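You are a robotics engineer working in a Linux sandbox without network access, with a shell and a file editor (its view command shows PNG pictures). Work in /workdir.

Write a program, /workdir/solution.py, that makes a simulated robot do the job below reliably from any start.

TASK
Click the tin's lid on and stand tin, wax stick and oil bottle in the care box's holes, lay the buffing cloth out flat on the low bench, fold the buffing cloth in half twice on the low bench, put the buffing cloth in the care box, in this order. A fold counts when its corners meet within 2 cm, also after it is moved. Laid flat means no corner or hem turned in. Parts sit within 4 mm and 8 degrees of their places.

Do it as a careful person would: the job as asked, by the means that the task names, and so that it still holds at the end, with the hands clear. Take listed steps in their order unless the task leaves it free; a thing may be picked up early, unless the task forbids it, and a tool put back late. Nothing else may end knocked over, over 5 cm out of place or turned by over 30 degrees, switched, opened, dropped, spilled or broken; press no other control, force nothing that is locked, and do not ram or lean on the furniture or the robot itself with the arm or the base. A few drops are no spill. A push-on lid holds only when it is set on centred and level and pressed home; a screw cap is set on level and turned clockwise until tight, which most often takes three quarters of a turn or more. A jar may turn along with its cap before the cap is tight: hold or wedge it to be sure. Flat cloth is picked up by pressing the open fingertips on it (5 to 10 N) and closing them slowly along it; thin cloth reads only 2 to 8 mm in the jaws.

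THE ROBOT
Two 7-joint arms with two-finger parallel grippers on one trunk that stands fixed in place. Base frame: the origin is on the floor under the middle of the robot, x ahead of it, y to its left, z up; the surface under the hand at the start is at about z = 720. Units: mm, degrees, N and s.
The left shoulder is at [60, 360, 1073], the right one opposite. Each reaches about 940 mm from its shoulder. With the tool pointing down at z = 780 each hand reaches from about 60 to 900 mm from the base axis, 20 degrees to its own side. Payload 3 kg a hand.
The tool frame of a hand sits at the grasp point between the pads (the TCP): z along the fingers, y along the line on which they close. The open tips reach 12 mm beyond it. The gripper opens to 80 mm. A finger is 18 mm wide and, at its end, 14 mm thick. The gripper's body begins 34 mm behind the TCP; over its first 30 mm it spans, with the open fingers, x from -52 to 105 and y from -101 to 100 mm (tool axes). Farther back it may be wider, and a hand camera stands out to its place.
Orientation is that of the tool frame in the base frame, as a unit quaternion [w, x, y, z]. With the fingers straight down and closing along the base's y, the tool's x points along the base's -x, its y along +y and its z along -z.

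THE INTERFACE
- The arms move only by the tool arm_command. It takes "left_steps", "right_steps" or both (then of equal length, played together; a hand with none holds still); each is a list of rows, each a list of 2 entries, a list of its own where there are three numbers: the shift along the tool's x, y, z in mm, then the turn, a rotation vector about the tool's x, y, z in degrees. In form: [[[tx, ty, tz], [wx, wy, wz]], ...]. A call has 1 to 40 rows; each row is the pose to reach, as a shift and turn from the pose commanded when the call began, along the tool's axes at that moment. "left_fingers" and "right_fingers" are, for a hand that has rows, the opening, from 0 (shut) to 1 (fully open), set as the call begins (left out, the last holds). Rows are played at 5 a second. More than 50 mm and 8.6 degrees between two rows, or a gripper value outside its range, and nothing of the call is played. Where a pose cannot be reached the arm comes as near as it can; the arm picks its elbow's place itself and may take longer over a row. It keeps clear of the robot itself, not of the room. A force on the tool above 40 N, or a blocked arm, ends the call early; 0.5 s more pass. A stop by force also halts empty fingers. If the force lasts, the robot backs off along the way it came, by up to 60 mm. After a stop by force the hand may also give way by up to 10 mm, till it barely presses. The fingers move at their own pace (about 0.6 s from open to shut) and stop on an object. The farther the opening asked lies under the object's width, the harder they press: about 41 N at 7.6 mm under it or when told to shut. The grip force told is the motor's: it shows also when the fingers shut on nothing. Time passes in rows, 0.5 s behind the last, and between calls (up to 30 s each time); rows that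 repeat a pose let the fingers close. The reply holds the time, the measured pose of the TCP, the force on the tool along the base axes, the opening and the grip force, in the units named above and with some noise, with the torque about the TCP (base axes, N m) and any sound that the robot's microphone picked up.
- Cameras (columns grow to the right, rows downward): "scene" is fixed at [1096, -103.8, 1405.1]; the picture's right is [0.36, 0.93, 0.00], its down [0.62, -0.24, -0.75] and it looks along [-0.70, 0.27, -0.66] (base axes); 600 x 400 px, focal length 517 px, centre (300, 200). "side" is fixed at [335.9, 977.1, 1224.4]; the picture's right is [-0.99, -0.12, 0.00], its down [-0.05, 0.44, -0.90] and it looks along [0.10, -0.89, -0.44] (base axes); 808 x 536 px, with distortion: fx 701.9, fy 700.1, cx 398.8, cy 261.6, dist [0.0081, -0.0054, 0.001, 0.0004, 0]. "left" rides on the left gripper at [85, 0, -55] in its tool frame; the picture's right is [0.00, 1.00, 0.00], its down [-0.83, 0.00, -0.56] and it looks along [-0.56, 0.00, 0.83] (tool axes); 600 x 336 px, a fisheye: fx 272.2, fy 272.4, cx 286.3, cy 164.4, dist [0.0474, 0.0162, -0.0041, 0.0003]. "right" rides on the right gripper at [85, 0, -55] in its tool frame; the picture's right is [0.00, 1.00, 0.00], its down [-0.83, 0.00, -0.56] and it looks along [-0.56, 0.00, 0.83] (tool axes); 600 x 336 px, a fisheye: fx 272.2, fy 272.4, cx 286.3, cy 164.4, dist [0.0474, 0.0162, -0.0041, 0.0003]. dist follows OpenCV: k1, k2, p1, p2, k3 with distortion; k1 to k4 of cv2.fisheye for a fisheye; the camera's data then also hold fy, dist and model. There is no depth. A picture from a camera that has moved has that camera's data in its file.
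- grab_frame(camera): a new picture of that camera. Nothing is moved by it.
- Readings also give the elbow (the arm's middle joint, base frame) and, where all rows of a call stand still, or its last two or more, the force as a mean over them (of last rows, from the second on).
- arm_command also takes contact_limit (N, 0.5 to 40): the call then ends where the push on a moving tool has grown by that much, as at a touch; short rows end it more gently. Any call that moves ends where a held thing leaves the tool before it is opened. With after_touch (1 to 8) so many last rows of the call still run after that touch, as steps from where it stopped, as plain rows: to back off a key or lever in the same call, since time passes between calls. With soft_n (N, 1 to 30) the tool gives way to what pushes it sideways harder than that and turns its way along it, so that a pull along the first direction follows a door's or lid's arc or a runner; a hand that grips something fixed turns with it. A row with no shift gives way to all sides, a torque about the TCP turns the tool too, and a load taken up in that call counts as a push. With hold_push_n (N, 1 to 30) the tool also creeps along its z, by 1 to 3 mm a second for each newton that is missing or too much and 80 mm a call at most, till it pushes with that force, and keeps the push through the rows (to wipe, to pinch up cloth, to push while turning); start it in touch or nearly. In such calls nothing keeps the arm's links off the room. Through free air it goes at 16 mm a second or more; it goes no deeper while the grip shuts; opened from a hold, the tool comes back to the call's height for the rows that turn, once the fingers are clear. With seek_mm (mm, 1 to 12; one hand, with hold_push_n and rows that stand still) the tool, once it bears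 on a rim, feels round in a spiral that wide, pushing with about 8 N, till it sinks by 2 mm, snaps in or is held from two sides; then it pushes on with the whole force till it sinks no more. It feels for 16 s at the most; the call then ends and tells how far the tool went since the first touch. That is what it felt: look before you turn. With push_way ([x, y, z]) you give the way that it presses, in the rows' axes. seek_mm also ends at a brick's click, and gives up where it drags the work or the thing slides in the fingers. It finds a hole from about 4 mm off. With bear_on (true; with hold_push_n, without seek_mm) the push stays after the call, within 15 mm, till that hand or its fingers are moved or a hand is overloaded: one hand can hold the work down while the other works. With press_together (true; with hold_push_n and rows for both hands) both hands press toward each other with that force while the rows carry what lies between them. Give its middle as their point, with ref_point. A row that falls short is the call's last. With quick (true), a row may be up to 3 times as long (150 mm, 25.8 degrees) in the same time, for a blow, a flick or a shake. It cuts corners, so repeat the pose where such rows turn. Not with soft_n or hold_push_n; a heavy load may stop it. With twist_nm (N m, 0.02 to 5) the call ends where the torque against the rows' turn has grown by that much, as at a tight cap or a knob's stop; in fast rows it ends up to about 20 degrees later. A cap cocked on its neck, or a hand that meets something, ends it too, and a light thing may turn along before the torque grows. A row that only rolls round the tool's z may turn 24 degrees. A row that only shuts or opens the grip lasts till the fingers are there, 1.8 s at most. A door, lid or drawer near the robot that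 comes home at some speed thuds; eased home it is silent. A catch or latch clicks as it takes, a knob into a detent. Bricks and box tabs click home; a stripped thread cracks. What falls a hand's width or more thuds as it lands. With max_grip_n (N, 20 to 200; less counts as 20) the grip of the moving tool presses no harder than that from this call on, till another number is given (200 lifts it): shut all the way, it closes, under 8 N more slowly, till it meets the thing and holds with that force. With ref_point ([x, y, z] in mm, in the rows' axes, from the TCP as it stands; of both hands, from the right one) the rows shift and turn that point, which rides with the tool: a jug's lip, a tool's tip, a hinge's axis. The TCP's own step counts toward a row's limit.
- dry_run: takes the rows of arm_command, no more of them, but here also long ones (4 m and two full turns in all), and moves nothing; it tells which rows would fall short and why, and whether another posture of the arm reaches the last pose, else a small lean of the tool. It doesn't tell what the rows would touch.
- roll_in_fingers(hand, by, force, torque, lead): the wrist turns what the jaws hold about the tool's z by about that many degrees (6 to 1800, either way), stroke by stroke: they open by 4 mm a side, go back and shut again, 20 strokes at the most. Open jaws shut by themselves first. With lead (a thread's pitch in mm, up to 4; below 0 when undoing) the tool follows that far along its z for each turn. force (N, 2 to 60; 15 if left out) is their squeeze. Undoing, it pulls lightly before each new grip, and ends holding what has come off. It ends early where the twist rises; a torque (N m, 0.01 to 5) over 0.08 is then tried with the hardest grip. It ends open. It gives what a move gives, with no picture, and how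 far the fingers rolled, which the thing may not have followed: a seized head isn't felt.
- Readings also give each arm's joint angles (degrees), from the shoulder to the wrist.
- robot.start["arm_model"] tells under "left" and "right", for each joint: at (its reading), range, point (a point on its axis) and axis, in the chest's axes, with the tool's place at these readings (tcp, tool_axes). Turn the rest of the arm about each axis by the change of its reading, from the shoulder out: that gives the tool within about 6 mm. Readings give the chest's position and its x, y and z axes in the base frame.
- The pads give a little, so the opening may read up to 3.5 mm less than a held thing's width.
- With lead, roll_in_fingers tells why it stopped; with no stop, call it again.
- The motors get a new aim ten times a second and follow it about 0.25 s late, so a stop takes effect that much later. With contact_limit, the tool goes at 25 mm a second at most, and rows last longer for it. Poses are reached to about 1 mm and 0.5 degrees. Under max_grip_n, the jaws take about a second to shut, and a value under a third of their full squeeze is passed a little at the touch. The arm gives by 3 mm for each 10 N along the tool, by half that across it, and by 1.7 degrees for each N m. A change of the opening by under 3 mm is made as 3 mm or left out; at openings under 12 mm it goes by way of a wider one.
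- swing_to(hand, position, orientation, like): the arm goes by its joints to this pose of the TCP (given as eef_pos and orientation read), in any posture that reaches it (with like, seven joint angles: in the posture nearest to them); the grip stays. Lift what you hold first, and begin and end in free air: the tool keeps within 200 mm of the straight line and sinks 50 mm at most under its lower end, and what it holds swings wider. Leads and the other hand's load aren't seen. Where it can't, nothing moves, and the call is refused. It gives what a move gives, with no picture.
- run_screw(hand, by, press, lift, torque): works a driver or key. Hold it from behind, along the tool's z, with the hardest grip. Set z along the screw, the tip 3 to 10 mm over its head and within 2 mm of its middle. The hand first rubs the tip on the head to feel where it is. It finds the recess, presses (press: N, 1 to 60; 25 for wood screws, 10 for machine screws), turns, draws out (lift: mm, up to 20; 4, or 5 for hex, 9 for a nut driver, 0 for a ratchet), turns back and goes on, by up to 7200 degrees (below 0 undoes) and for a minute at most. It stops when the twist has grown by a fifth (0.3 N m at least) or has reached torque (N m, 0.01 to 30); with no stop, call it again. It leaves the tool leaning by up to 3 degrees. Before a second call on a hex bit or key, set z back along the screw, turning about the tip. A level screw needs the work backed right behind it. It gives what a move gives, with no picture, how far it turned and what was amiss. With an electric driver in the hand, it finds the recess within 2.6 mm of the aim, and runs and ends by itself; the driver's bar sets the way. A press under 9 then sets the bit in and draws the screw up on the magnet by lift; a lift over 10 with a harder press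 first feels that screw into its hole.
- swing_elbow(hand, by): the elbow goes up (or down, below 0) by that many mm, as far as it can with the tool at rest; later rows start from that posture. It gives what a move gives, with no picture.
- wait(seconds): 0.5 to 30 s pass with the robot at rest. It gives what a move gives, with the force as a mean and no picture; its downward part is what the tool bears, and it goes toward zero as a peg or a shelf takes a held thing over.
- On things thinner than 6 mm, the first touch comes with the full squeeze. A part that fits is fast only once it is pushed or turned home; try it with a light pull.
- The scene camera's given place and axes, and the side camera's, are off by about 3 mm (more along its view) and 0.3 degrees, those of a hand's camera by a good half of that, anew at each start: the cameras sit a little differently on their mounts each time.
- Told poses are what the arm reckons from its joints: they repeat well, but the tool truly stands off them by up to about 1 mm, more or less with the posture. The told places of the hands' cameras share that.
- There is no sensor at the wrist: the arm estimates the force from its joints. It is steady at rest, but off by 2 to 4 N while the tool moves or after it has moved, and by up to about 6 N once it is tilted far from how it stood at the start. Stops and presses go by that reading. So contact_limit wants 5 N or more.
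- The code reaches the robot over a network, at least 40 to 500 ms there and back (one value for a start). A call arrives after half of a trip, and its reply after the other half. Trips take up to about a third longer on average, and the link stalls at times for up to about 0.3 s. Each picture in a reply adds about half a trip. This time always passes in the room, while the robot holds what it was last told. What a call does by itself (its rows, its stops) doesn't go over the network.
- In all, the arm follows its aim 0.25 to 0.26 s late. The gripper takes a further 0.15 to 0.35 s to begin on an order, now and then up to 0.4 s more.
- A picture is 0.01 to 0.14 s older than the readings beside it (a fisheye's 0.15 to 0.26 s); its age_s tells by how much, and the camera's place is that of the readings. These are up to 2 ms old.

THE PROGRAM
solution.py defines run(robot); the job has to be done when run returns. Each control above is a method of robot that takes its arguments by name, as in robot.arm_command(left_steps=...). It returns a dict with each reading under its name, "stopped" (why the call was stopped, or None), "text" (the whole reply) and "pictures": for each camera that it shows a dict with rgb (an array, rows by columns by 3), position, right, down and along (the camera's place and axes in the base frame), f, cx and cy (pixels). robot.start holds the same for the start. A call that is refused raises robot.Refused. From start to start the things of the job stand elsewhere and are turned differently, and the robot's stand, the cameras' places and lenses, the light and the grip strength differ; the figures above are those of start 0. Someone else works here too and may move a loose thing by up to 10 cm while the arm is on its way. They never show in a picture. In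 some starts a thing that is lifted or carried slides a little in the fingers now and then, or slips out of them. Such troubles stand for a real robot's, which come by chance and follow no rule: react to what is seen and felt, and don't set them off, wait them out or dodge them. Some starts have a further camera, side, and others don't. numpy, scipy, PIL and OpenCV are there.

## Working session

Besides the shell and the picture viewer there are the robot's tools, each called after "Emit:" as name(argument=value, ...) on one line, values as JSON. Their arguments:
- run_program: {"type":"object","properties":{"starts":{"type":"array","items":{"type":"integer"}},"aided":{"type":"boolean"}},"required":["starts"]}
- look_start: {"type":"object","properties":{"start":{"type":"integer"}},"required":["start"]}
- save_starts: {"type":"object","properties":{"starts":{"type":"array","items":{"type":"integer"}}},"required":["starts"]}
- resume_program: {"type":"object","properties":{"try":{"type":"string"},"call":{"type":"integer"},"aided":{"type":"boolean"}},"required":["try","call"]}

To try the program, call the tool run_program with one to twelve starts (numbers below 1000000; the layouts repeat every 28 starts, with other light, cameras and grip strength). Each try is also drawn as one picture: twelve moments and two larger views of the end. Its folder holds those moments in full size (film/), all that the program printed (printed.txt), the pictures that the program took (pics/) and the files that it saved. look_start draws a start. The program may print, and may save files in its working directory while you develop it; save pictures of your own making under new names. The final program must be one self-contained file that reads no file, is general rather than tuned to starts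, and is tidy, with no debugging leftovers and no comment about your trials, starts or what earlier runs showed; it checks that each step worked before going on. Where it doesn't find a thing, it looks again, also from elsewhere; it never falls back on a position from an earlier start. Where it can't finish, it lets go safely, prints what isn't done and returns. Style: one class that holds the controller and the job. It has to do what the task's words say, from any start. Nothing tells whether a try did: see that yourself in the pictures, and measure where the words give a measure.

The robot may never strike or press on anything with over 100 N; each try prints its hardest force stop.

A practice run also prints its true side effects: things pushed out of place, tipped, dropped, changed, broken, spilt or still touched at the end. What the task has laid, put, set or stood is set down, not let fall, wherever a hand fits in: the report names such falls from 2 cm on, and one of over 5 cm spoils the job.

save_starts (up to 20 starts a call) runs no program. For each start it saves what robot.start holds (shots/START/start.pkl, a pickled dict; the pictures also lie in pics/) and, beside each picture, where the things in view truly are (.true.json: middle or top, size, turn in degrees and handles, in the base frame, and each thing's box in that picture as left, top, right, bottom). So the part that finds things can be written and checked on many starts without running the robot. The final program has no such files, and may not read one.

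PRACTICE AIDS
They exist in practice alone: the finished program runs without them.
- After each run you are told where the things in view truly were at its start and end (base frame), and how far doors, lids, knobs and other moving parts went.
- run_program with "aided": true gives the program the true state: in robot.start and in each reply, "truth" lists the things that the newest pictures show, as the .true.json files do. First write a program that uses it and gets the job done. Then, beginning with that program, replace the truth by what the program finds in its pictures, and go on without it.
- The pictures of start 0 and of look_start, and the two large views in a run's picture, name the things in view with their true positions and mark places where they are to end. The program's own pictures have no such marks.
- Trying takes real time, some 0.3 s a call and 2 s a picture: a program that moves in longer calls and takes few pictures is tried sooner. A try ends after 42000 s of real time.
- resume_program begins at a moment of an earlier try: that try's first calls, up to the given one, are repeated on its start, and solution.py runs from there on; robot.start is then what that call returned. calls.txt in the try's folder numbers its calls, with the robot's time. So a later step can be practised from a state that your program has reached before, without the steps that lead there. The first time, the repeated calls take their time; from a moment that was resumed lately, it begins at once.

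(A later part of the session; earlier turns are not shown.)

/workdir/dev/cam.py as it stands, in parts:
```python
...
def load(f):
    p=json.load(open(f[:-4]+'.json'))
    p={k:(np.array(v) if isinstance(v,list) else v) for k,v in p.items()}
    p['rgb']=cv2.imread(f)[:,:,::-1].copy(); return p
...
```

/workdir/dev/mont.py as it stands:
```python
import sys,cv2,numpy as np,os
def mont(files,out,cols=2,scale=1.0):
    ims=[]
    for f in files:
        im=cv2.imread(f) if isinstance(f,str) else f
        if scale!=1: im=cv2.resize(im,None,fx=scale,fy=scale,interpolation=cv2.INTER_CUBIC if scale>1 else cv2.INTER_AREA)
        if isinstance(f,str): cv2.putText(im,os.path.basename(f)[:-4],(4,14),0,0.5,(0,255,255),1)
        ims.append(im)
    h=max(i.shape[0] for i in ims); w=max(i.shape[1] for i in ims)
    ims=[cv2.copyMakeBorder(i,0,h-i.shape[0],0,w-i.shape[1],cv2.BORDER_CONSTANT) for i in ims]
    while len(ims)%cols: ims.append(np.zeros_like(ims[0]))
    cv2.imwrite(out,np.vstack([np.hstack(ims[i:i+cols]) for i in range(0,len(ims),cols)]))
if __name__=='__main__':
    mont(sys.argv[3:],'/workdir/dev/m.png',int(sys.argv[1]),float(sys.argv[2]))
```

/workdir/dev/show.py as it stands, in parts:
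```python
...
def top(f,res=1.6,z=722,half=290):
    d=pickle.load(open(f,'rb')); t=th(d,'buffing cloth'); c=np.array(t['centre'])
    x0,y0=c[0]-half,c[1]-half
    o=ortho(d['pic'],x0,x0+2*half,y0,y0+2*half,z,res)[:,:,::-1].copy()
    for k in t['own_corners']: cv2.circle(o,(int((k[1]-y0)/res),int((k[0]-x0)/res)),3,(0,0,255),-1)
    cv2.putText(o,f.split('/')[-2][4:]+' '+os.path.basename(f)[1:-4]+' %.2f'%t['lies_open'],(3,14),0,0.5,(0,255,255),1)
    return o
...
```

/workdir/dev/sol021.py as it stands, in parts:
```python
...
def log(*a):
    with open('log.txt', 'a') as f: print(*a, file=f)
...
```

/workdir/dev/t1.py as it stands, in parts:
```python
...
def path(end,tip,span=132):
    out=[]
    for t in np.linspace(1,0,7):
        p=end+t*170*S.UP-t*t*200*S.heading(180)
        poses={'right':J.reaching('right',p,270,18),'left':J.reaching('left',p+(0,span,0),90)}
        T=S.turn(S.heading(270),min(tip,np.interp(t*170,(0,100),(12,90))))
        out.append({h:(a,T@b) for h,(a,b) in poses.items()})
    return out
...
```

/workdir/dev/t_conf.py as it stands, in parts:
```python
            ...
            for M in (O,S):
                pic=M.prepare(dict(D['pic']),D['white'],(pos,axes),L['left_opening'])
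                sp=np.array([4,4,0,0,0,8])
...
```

```bash
cd /workdir; for d in runs/022_start*; do echo "== $d"; grep -E "variant|grip TRUE|== folded|pinched 5|== spread|picture . *take_hems|picture \w+ take_hems" $d/log.txt | awk '!s[$0]++' | sed -e "s/'//g" -e 's/TRUE //' -e 's/== //' | cut -c1-150; done | head -150
```

```text
== runs/022_start196
== runs/022_start198
  variant {w2: 58, slow: 0, path1: steep, leave1: flat, leave2: none}
  folded 350.0 [150. 363. 150. 361.] stray 4 open 0.42 top 736 sides [13, 352, 21, 353] diag [357, 349] z [1, 1, 1, 1]
    pinched 58 [6.1, 4.9]
  #504 picture right take_hems 
    grip spread 316 / 316 [[0, 0, 1], [-5, -10, 1], [-315, -19, 1], [-307, 21, 1]] top 755
  #505 picture left take_hems 
  folded 175.0 [165. 163. 152. 179.] stray 19 spread 56 / 60 [[0, 0, 2], [-6, -4, 2], [7, -43, 24], [-18, 7, 1]] top 752
  spread 18.8
  #524 picture right take_hems 
    grip spread 57 / 61 [[0, 0, 2], [-5, -6, 2], [6, -46, 24], [-17, 6, 1]] top 758
  #525 picture left take_hems 
  folded 175.0 [153. 147. 206. 196.] stray 26 spread 118 / 118 [[0, 0, 1], [14, -84, 1], [25, -115, 1], [3, -59, 2]] top 754
== runs/022_start200
  variant {w2: 52, slow: 1, path1: taut, leave1: sweep, leave2: flat}
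  folded 350.0 [172. 348. 168. 359.] stray 4 open 0.50 top 733 sides [352, 9, 350, 9] diag [349, 353] z [1, 1, 5, 10]
    pinched 52 [5.2, 10.0]
  #258 picture right take_hems 
    grip spread 313 / 313 [[0, 0, 1], [-313, -11, 1], [-309, -5, 5], [0, -1, 11]] top 752
  #259 picture left take_hems 
  folded 175.0 [172. 168. 184. 176.] stray 14 spread 47 / 49 [[0, 0, 3], [16, -44, 19], [0, -6, 1], [2, -4, 9]] top 741
  spread 45.7
  variant {w2: 58, slow: 1, path1: taut, leave1: flat, leave2: none}
  folded 350.0 [172. 344. 172. 357.] stray 5 open 0.51 top 729 sides [349, 4, 347, 6] diag [349, 347] z [1, 1, 3, 4]
    pinched 58 [3.2, 3.6]
  #449 picture right take_hems 
    grip spread 312 / 312 [[0, 0, 1], [-312, -1, 1], [-266, 27, 1], [-2, 2, 4]] top 755
  #450 picture left take_hems 
  folded 175.0 [172. 201. 144. 158.] stray 27 spread 57 / 61 [[0, 0, 4], [21, -19, 20], [-23, 18, 1], [0, -1, 8]] top 754
== runs/022_start202
  variant {w2: 58, slow: 1, path1: steep, leave1: flat, leave2: sweep}
  folded 350.0 [172. 354. 174. 361.] stray 4 open 0.49 top 733 sides [13, 349, 25, 335] diag [352, 333] z [1, 13, 10, 1]
    pinched 58 [3.1, 4.4]
  #714 picture right take_hems 
    grip spread 286 / 287 [[0, 0, 1], [-23, 10, 10], [-286, 16, 10], [-271, 0, 1]] top 760
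  #715 picture left take_hems 
  folded 175.0 [177. 182. 164. 166.] stray 23 spread 45 / 46 [[0, 0, 10], [-18, 8, 19], [-35, 29, 1], [-17, -1, 8]] top 743
  spread 44.7
== runs/022_start204
  variant {w2: 52, slow: 0, path1: steep, leave1: flat, leave2: none}
  folded 350.0 [175. 354. 175. 359.] stray 5 open 0.51 top 734 sides [4, 348, 11, 356] diag [348, 356] z [2, 1, 1, 3]
    pinched 52 [3.5, 4.4]
  #262 picture right take_hems 
    grip spread 318 / 318 [[0, 0, 1], [-14, -14, 1], [299, -3, 1], [304, 3, 2]] top 753
  #263 picture left take_hems 
    grip spread 318 / 318 [[0, 0, 1], [-14, -14, 1], [299, -3, 1], [304, 3, 2]] top 752
  folded 175.0 [176. 199. 160. 175.] stray 19 spread 41 / 41 [[0, 0, 1], [33, -24, 4], [6, -18, 5], [12, -16, 9]] top 744
  spread 41.1
  variant {w2: 58, slow: 0, path1: steep, leave1: flat, leave2: sweep}
  folded 350.0 [178. 354. 176. 359.] stray 3 open 0.51 top 731 sides [354, 6, 355, 8] diag [352, 357] z [1, 2, 4, 6]
    pinched 58 [3.2, 3.9]
  #388 picture right take_hems 
    grip spread 308 / 308 [[0, 0, 1], [-306, -4, 2], [-293, 8, 3], [2, 3, 7]] top 755
  #389 picture left take_hems 
  folded 175.0 [177. 174. 174. 173.] stray 17 spread 54 / 54 [[0, 0, 1], [18, -12, 1], [-25, 21, 1], [4, 0, 8]] top 748
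  spread 44.9
== runs/022_start205
  variant {w2: 58, slow: 0, path1: taut, leave1: sweep, leave2: flat}
  folded 350.0 [173. 350. 169. 363.] stray 4 open 0.50 top 735 sides [9, 352, 8, 352] diag [353, 351] z [3, 6, 4, 1]
    pinched 58 [6.8, 8.0]
  #360 picture right take_hems 
    grip spread 311 / 311 [[0, 0, 2], [-5, 9, 6], [-311, 17, 3], [-311, 10, 1]] top 757
  #361 picture left take_hems 
    grip spread 312 / 312 [[0, 0, 2], [-6, 9, 6], [-312, 17, 3], [-312, 10, 1]] top 757
  folded 175.0 [172. 150. 211. 197.] stray 41 spread 141 / 141 [[0, 0, 1], [-19, 98, 6], [-32, 137, 2], [-49, 14, 1]] top 759
== runs/022_start207
  variant {w2: 52, slow: 1, path1: steep, leave1: flat, leave2: sweep}
  folded 350.0 [173. 357. 174. 362.] stray 6 open 0.51 top 732 sides [4, 356, 5, 356] diag [354, 358] z [2, 1, 1, 3]
    pinched 52 [3.6, 2.4]
  #222 picture right take_hems 
    grip spread 325 / 325 [[0, 0, 3], [-6, -5, 1], [319, -22, 1], [318, -20, 2]] top 754
  #223 picture left take_hems 
    pinched 52 [4.4]
  #238 picture left take_hems 
    grip spread 300 / 300 [[0, 0, 2], [-16, -7, 1], [284, -21, 1], [273, -13, 2]] top 768
  folded 175.0 [175. 183. 164. 177.] stray 10 spread 47 / 47 [[0, 0, 1], [46, -7, 1], [43, -14, 7], [28, -2, 8]] top 751
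  spread 35.1
  #262 picture right take_hems 
    grip spread 47 / 47 [[0, 0, 1], [47, -5, 1], [37, -11, 3], [22, -2, 5]] top 767
  #263 picture left take_hems 
  folded 175.0 [177. 184. 167. 174.] stray 10 spread 36 / 36 [[0, 0, 1], [36, -2, 2], [26, -13, 18], [12, -1, 19]] top 744
  spread 1.8
  #281 picture right take_hems 
    grip spread 40 / 41 [[0, 0, 1], [18, -6, 2], [-4, -13, 5], [-22, -1, 7]] top 766
  #282 picture left take_hems 
  folded 175.0 [174. 190. 169. 188.] stray 17 spread 27 / 32 [[0, 0, 1], [4, -9, 1], [-8, -26, 17], [-18, -12, 11]] top 737
  spread 43.9
== runs/022_start209
  variant {w2: 58, slow: 1, path1: taut, leave1: flat, leave2: none}
  folded 350.0 [174. 353. 175. 360.] stray 3 open 0.50 top 735 sides [9, 350, 11, 354] diag [351, 353] z [2, 1, 1, 5]
    pinched 58 [2.8, 3.6]
  #219 picture right take_hems 
    grip spread 308 / 308 [[0, 0, 1], [-13, -20, 1], [292, -17, 1], [295, -8, 5]] top 751
  #220 picture left take_hems 
  folded 175.0 [181. 167. 178. 176.] stray 12 spread 59 / 59 [[0, 0, 1], [42, -42, 2], [26, -19, 1], [27, -14, 7]] top 757
  spread 58.3
  variant {w2: 52, slow: 0, path1: steep, leave1: flat, leave2: sweep}
  folded 350.0 [174. 349. 173. 362.] stray 4 open 0.51 top 734 sides [351, 6, 355, 10] diag [351, 355] z [1, 1, 2, 1]
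    pinched 52 [3.4, 2.5]
  #344 picture right take_hems 
    grip spread 319 / 319 [[0, 0, 1], [-317, -8, 1], [-314, -1, 1], [2, 7, 1]] top 753
  #345 picture left take_hems 
    grip spread 319 / 319 [[0, 0, 1], [-317, -7, 1], [-314, 0, 1], [2, 8, 1]] top 753
    pinched 52 [6.7]
  #354 picture left take_hems 
    grip spread 281 / 281 [[0, 0, 1], [-280, -21, 1], [-272, -13, 2], [-2, 6, 1]] top 765
  folded 175.0 [179. 169. 173. 175.] stray 20 spread 44 / 44 [[0, 0, 1], [19, -24, 3], [-18, -1, 1], [-3, 10, 1]] top 753
  spread 40.2
  variant {w2: 58, slow: 0, path1: steep, leave1: sweep, leave2: flat}
  folded 350.0 [174. 350. 170. 363.] stray 5 open 0.51 top 735 sides [6, 349, 9, 355] diag [350, 354] z [3, 1, 1, 2]
    pinched 58 [3.1, 3.9]
  #534 picture right take_hems 
    grip spread 308 / 308 [[0, 0, 1], [-25, -25, 1], [279, -13, 1], [283, -8, 3]] top 756
  #535 picture left take_hems 
  folded 175.0 [169. 177. 175. 174.] stray 23 spread 66 / 66 [[0, 0, 1], [52, -41, 3], [29, -16, 1], [30, -12, 7]] top 739
  spread 36.8
== runs/022_start213
  variant {w2: 52, slow: 0, path1: taut, leave1: sweep, leave2: flat}
  folded 350.0 [173. 349. 169. 360.] stray 5 open 0.51 top 736 sides [9, 347, 11, 354] diag [348, 353] z [3, 1, 1, 3]
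    pinched 52 [2.2, 2.5]
  #209 picture right take_hems 
    grip spread 325 / 325 [[0, 0, 1], [-5, -13, 1], [318, -6, 1], [320, 1, 3]] top 752
  #210 picture left take_hems 
    pinched 52 [4.0]
  #219 picture left take_hems 
    grip spread 278 / 278 [[0, 0, 1], [-15, -15, 1], [262, 2, 1], [256, 9, 3]] top 767
  folded 175.0 [168. 171. 154. 177.] stray 19 spread 44 / 44 [[0, 0, 1], [6, -34, 1], [-1, 8, 1], [-8, 8, 5]] top 765
  spread 45.4
  variant {w2: 58, slow: 0, path1: taut, leave1: flat, leave2: none}
  folded 350.0 [174. 350. 172. 357.] stray 4 open 0.50 top 734 sides [347, 7, 355, 14] diag [347, 355] z [1, 1, 5, 1]
    pinched 58 [9.7, 4.0]
  #359 picture right take_hems 
    grip spread 317 / 317 [[0, 0, 1], [-311, 13, 1], [-302, 24, 3], [6, 7, 2]] top 758
  #360 picture left take_hems 
  folded 175.0 [179. 187. 174. 160.] stray 33 spread 59 / 60 [[0, 0, 3], [-8, 13, 7], [-36, 43, 1], [7, 2, 5]] top 744
  variant {w2: 52, slow: 1, path1: taut, leave1: flat, leave2: sweep}
  folded 350.0 [173. 346. 173. 358.] stray 5 open 0.50 top 733 sides [346, 6, 349, 9] diag [347, 348] z [1, 1, 3, 3]
    pinched 52 [9.4, 5.0]
  #505 picture right take_hems 
    grip spread 321 / 321 [[0, 0, 1], [-318, 8, 1], [-317, 14, 4], [3, 5, 4]] top 751
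  #506 picture left take_hems 
  folded 175.0 [177. 177. 190. 165.] stray 7 spread 36 / 36 [[0, 0, 4], [-2, 19, 9], [-21, 29, 1], [2, 4, 8]] top 742
  spread 22.8
  #527 picture right take_hems 
    grip spread 36 / 36 [[0, 0, 4], [-2, 20, 9], [-21, 29, 1], [-3, 4, 7]] top 756
  #528 picture left take_hems 
    grip spread 36 / 37 [[0, 0, 4], [-3, 20, 9], [-22, 29, 1], [-4, 4, 7]] top 756
  folded 175.0 [176. 175. 208. 162.] stray 21 spread 45 / 45 [[0, 0, 5], [-6, 35, 12], [-15, 42, 2], [-4, 1, 7]] top 737
== runs/022_start216
```

```bash
cd /workdir; python - <<'E'
import re,glob,sys
sys.path.insert(0,'dev')
from show import *
ims=[]
for d in sorted(glob.glob('runs/022_start*')):
    last=None; lst=[]
    prev=None
    for l in open(d+'/log.txt'):
        m=re.match(r'  #(\d+) picture \w+ (\w+)',l)
        if m: last='%s/p%03d_%s.pkl'%(d,int(m.group(1)),m.group(2))
        if '== folded 350' in l: prev=last
        if '== folded 175' in l and prev:
            o=top(last,0.9,half=135); ims.append(o); prev=None
mont(ims,'dev/m.png',5,1)
E
```

```text
(no output)
```

View /workdir/dev/m.png

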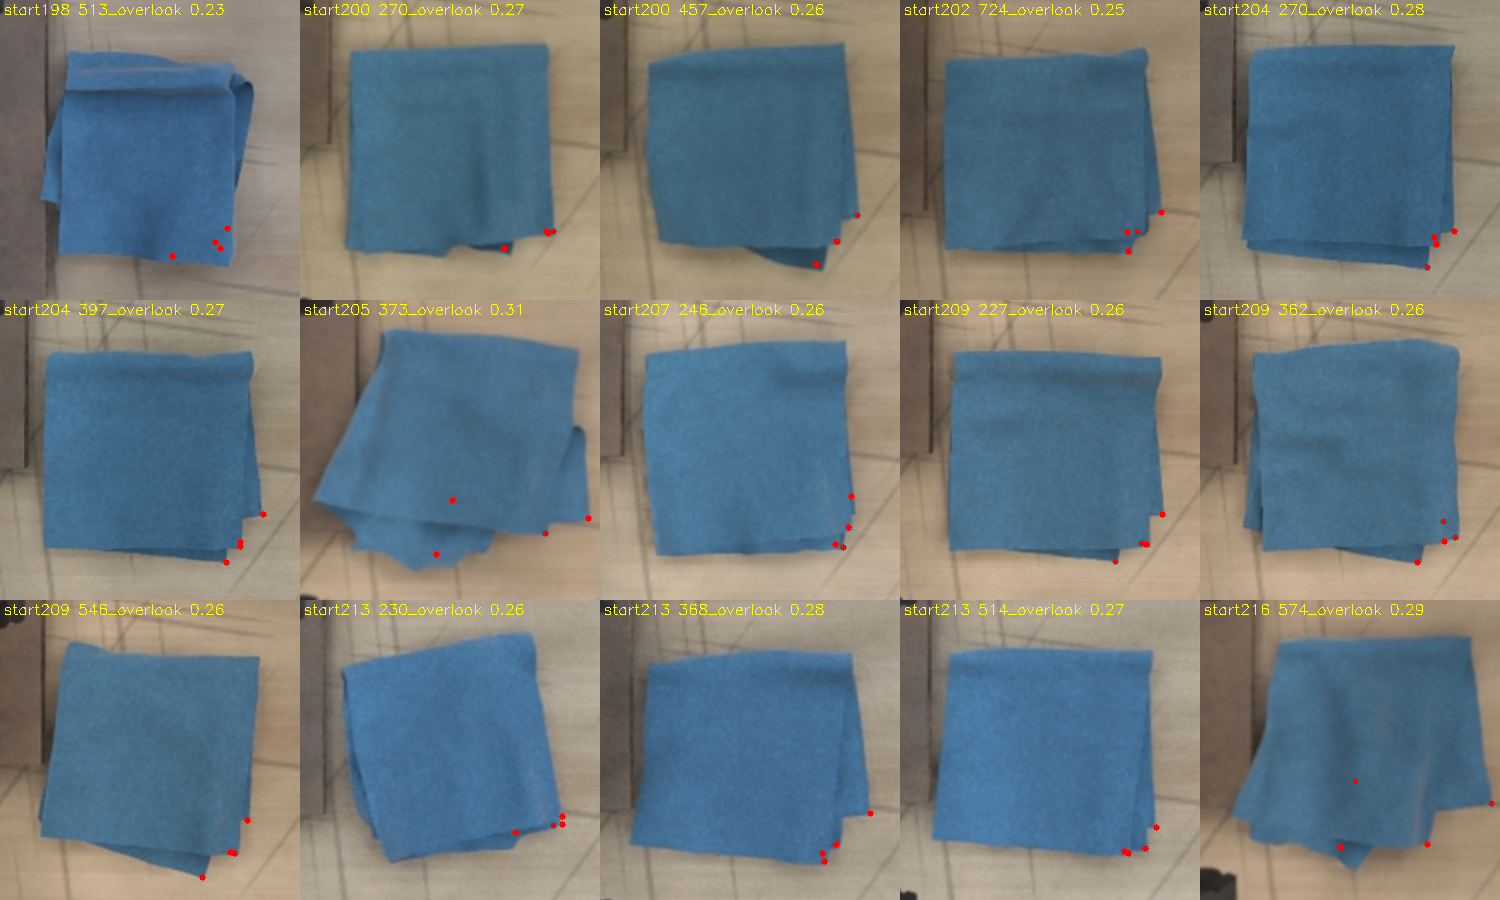

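```bash
cd /workdir; python - <<'E'
import re,glob,sys
sys.path.insert(0,'dev')
from show import *
ims=[]
for d in sorted(glob.glob('runs/022_start*'))+sorted(glob.glob('runs/021_start188')):
    last=None; prev=None; lp=None
    for l in open(d+'/log.txt'):
        m=re.match(r'  #(\d+) picture (\w+) (\w+)',l)
        if m:
            last='%s/p%03d_%s.pkl'%(d,int(m.group(1)),m.group(3))
            if m.group(2)=='left' and m.group(3)=='take_hems': lp=last
        if '== folded 350' in l: prev=last; lp=None
        if '== folded 175' in l and prev and lp:
            dd=pickle.load(open(lp,'rb')); o=dd['pic']['rgb'][:,:,::-1]
            o=cv2.resize(o[30:210,166:406],None,fx=1.55,fy=1.55,interpolation=cv2.INTER_CUBIC)
            cv2.putText(o,d[-3:]+' '+lp[-17:-14]+' op %.1f'%dd['last']['left_opening'],(3,14),0,0.5,(0,255,255),1); ims.append(o); prev=None
mont(ims,'dev/m.png',4,1)
E
```

```text
(no output)
```

View /workdir/dev/m.png

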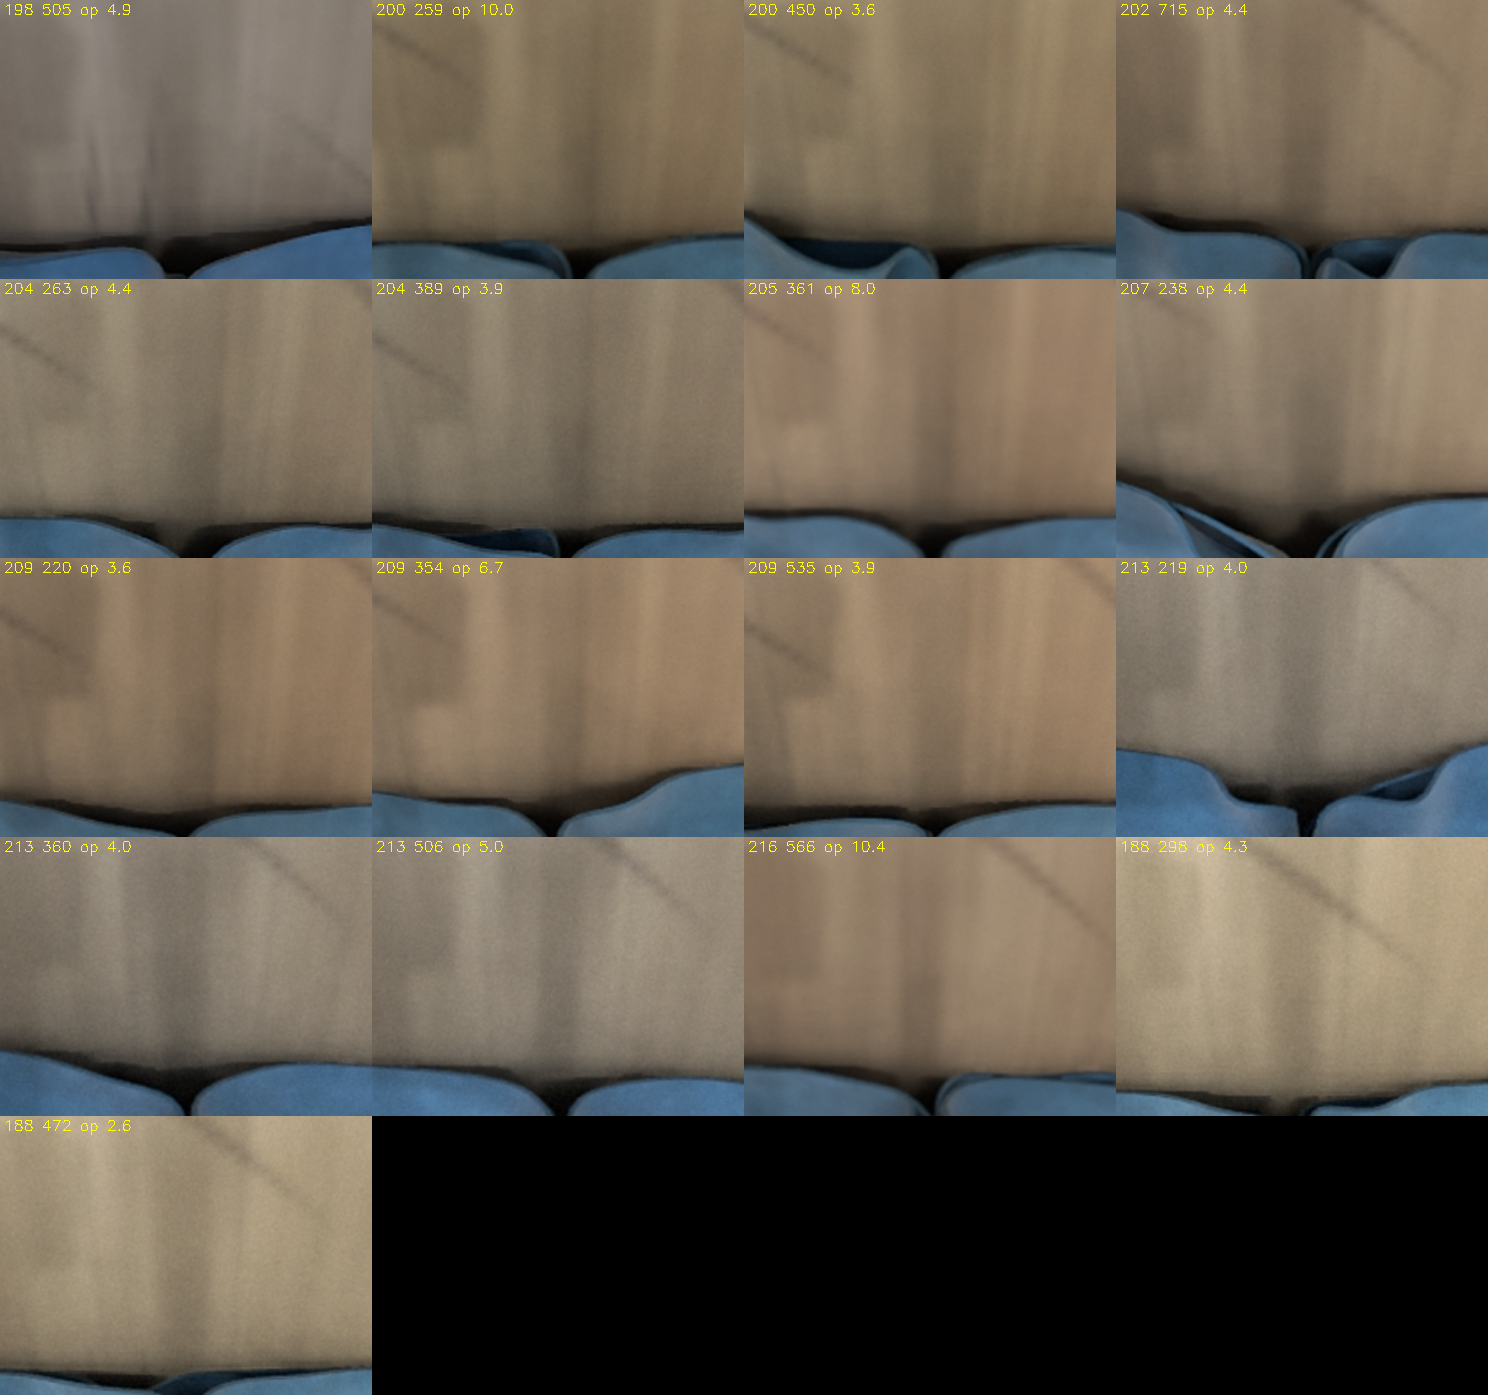

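```bash
cd /workdir; cat > dev/grips.py <<'E'
import re,glob,sys
sys.path.insert(0,'/workdir/dev')
from show import *
ims=[]
for d in sys.argv[1:]:
    last=None; prev=None; lp=None
    for l in open(d+'/log.txt'):
        m=re.match(r'  #(\d+) picture (\w+) (\w+)',l)
        if m:
            last='%s/p%03d_%s.pkl'%(d,int(m.group(1)),m.group(3))
            if m.group(2)=='left' and m.group(3)=='take_hems': lp=last
        if '== folded 350' in l: prev=last; lp=None
        if '== folded 175' in l and prev and lp:
            dd=pickle.load(open(lp,'rb')); o=dd['pic']['rgb'][:,:,::-1]
            o=(255*(o/255.)**0.7).astype('uint8')
            o=cv2.resize(o[170:310,176:396],None,fx=1.7,fy=1.7,interpolation=cv2.INTER_CUBIC)
            cv2.putText(o,d[-3:]+' '+lp[-17:-14]+' op %.1f'%dd['last']['left_opening'],(3,14),0,0.5,(0,0,255),1); ims.append(o); prev=None
mont(ims,'dev/m.png',4,1)
E
python dev/grips.py runs/022_start* runs/021_start188
```

```text
(no output)
```

View /workdir/dev/m.png

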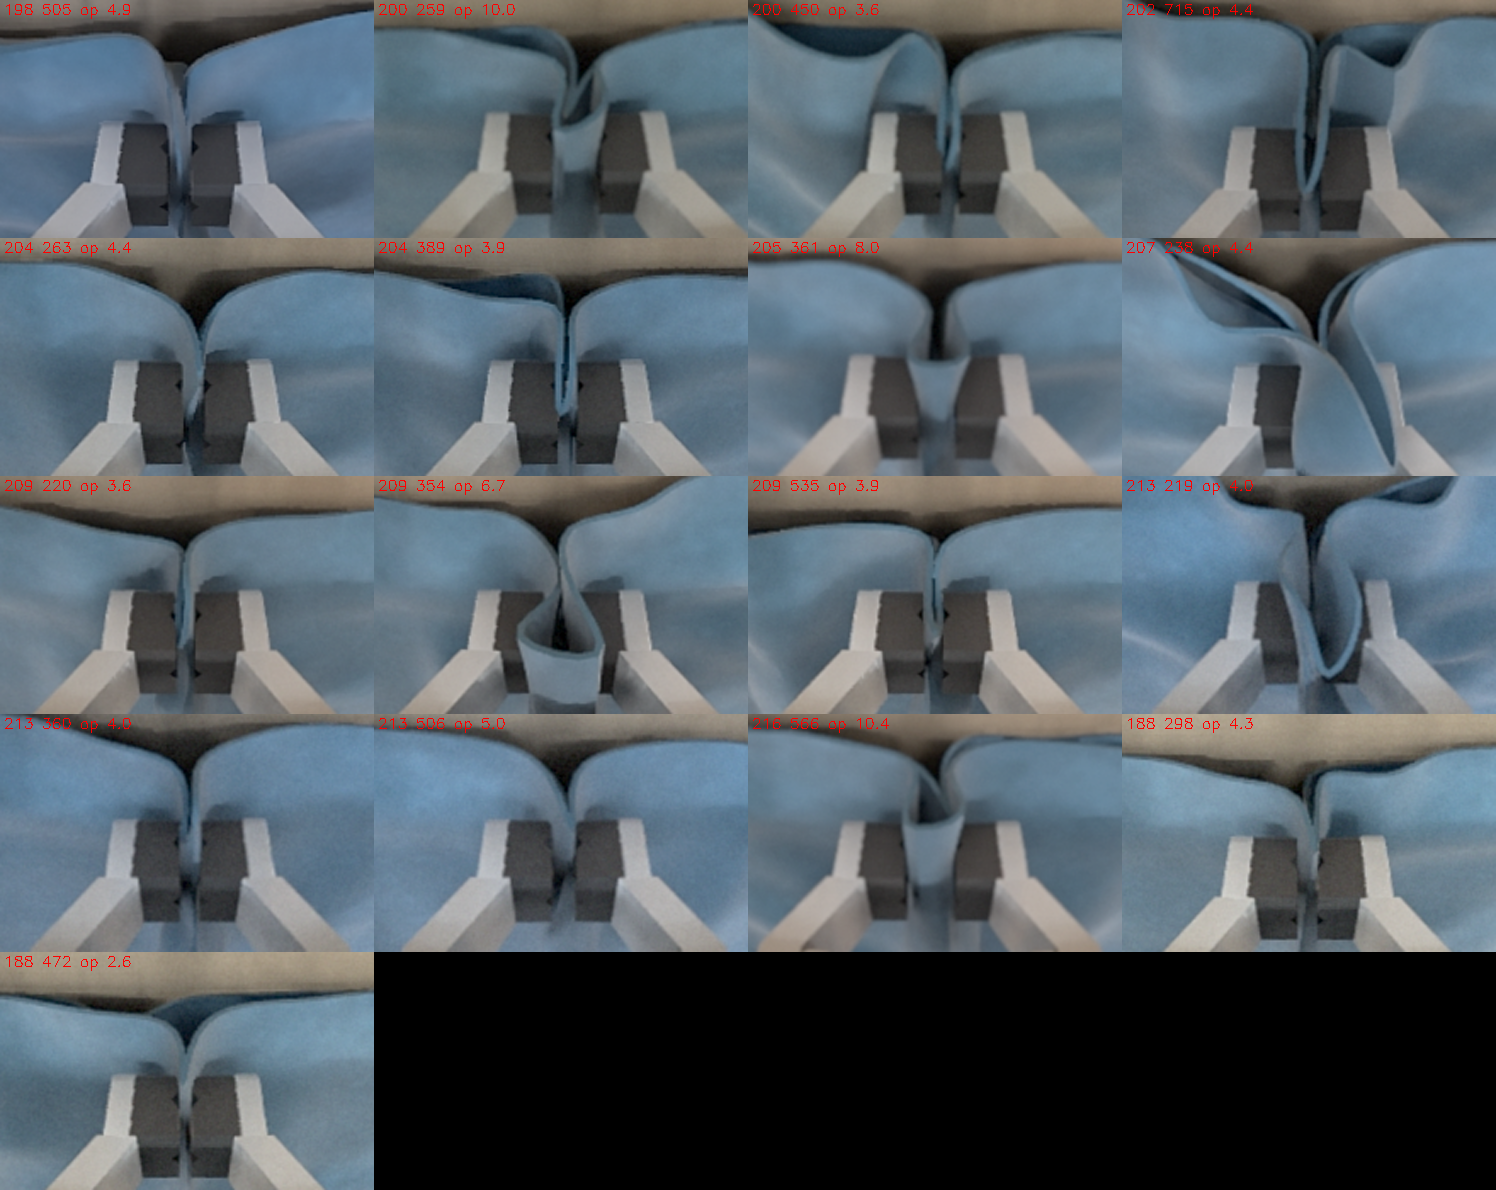

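```bash
cd /workdir; ls runs | awk -F_ '{c[$1]++; s[$1]=s[$1]" "$2} END{for(k in c) print k, c[k], (c[k]<3? s[k]:"")}' | sort; ls dev/*.py | tr '\n' ' '; cat dev/state.py; for d in runs/022_start*; do echo $d $(grep -B3 "== folded 350" $d/log.txt | grep -oE "#[0-9]+ . t=[0-9.]+ rt=[0-9]+" | tr '\n' ' '); done; ls -la --time-style=full-iso runs | grep -E "01[6-9]|020" | cut -c35-
```

```text
004 1  start0
005 3 
006 10 
007 8 
008 9 
009 12 
010 5 
011 12 
012 1  start85
013 1  start89
014 12 
015 12 
016 1  start146
017 1  start146
018 1  start146
019 1  start146
020 1  start146
021 12 
022 12 
dev/apex.py dev/base0.py dev/base1.py dev/boxtrack.py dev/c1.py dev/c2.py dev/c3.py dev/c4.py dev/c5.py dev/c6.py dev/cam.py dev/crop.py dev/d_see_old.py dev/e1.py dev/e2.py dev/e3.py dev/e4.py dev/e5.py dev/e6.py dev/e7.py dev/e8.py dev/e9.py dev/f3.py dev/fake.py dev/fake2.py dev/fake3.py dev/firstout.py dev/gather.py dev/grips.py dev/hang.py dev/k2.py dev/k3.py dev/k4.py dev/kin.py dev/known.py dev/lib.py dev/main.py dev/mont.py dev/ov.py dev/pin.py dev/presses.py dev/r1.py dev/rawm.py dev/seq.py dev/sheets.py dev/show.py dev/sol021.py dev/state.py dev/summ.py dev/t1.py dev/t2.py dev/t3.py dev/t4.py dev/t_conf.py dev/t_load.py dev/t_spot.py dev/t_wax.py dev/train.py dev/v1.py dev/v2.py dev/v3.py dev/v4.py dev/v5.py dev/w1.py dev/w2.py """Writes dev/known.py: what the program knew in earlier tries, for resumed experiments."""
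import re,sys,glob,pickle,numpy as np
K={}
for d in sorted(glob.glob('/workdir/runs/*_start*')):
    if int(d.split('/')[-1][:3])<11: continue
    try: L=open(d+'/log.txt').read()
    except OSError: continue
    b=re.findall(r'^box \[(.*?)\] (\S+) camera \[(.*?)\]',L,re.M)
    if not b: continue
    white={}
    for f in sorted(glob.glob(d+'/p*.pkl')):
        x=pickle.load(open(f,'rb')); h='left' if np.linalg.norm(np.array(x['pic']['position'])-x['last']['left_eef_pos'])<115 else 'right'
        white[h]=np.round(x['white'],4).tolist()
        if len(white)==2: break
    K[int(d.split('start')[1])]=dict(box=[float(v) for v in b[-1][0].split()],yaw=float(b[-1][1]),cam=np.sum([[float(v) for v in e[2].split()] for e in b],0).round(2).tolist(),white=white)
open('/workdir/dev/known.py','w').write('\nKNOWN = '+repr(K)+'''
def resumed(robot):
    import os, re
    s = int(re.search(r'start(\\d+)', os.getcwd()).group(1)); k = KNOWN[s]
    job = CareBoxJob.__new__(CareBoxJob)
    job.robot, job.reading = robot, robot.start
    if 'left_eef_pos' not in robot.start: job.reading = robot.wait(seconds=0.5)
    job.aim = {h: job.pose(h) for h in SHOULDER}
    job.white = {h: np.array(k['white'].get(h, k['white']['left']), np.float32) for h in SHOULDER}
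    job.camera_error = {'left': np.array(k['cam']), 'right': np.zeros(2)}
    job.box = SimpleNamespace(middle=np.array(k['box']), axes=turn(UP, k['yaw'])); job.bench = at(job.box.middle, BENCH)
    job.things = {n: SimpleNamespace(middle=job.seat(n), axes=job.box.axes) for n in HOLES}
    job.load, job.sounds, job.lid_on = None, '', True
    DEV.cloth = 1
    return job, s
''')
print(list(K))
runs/022_start196
runs/022_start198 #495 l t=864.8 rt=3137
runs/022_start200 #243 l t=475.2 rt=1812 #433 l t=871.7 rt=4014
runs/022_start202 #698 l t=1293.4 rt=7325
runs/022_start204 #253 l t=512.0 rt=2572 #379 l t=794.5 rt=4043
runs/022_start205 #350 l t=615.3 rt=2804
runs/022_start207 #207 l t=367.2 rt=1606
runs/022_start209 #203 l t=357.2 rt=1580 #335 l t=615.6 rt=2763 #525 l t=988.6 rt=4923
runs/022_start213 #200 l t=334.5 rt=1541 #350 l t=591.8 rt=2764 #490 l t=850.3 rt=4063
runs/022_start216 #556 l t=954.3 rt=4746
runs/022_start218
runs/022_start222
026-12-29 02:41:58.258357372 +0000 016_start146
026-12-29 02:41:58.254357372 +0000 017_start146
026-12-29 02:41:58.262357372 +0000 018_start146
026-12-29 02:42:00.486357478 +0000 019_start146
026-12-29 02:42:00.482357478 +0000 020_start146
```

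```bash
cd /workdir; for k in 016 017 018 019 020; do d=$(ls -d runs/${k}_*); echo $d; head -3 $d/calls.txt | cut -c1-150; wc -l < $d/calls.txt; tail -1 $d/log.txt | cut -c1-80; done; ls -t dev/*.py | head -12; cat dev/known.py | cut -c1-200
```

```text
runs/016_start146
1 2.0 s swing_to
2 4.9 s arm_command
3 5.2 s grab_frame
281
     cloth [[583, 383, 721], [634, 248, 721], [687, 143, 721], [607, 342, 739]] 
runs/017_start146
1 2.0 s swing_to
2 4.9 s arm_command
3 5.2 s grab_frame
266
     cloth [[653, 180, 721], [674, 171, 721], [678, 172, 748], [628, 282, 727]] 
runs/018_start146
1 2.0 s swing_to
2 4.9 s arm_command
3 5.2 s grab_frame
259
     cloth [[621, 346, 721], [646, 328, 721], [646, 335, 721], [646, 334, 726]] 
runs/019_start146
1 2.0 s swing_to
2 4.9 s arm_command
3 5.2 s grab_frame
276
     cloth [[633, 362, 721], [646, 356, 722], [645, 358, 723], [645, 352, 728]] 
runs/020_start146
1 2.0 s swing_to
2 4.9 s arm_command
3 5.2 s grab_frame
258
  #53 l t=499.6 rt=524 n=16  at [ 497. -115.  900.] err [-25.2  64.   -4.7] 25.7
dev/grips.py
dev/fake3.py
dev/fake2.py
dev/c6.py
dev/t_conf.py
dev/sol021.py
dev/t_wax.py
dev/firstout.py
dev/ov.py
dev/hang.py
dev/seq.py
dev/gather.py

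KNOWN = {84: {'box': [501.4, -79.9, 0.0], 'yaw': 0.4, 'cam': [-1.8, -2.1], 'white': {'left': [0.10599999874830246, -0.125], 'right': [0.08380000293254852, -0.12800000607967377]}}, 85: {'box': [497.5, 
def resumed(robot):
    import os, re
    s = int(re.search(r'start(\d+)', os.getcwd()).group(1)); k = KNOWN[s]
    job = CareBoxJob.__new__(CareBoxJob)
    job.robot, job.reading = robot, robot.start
    if 'left_eef_pos' not in robot.start: job.reading = robot.wait(seconds=0.5)
    job.aim = {h: job.pose(h) for h in SHOULDER}
    job.white = {h: np.array(k['white'].get(h, k['white']['left']), np.float32) for h in SHOULDER}
    job.camera_error = {'left': np.array(k['cam']), 'right': np.zeros(2)}
    job.box = SimpleNamespace(middle=np.array(k['box']), axes=turn(UP, k['yaw'])); job.bench = at(job.box.middle, BENCH)
    job.things = {n: SimpleNamespace(middle=job.seat(n), axes=job.box.axes) for n in HOLES}
    job.load, job.sounds, job.lid_on = None, '', True
    DEV.cloth = 1
    return job, s
```

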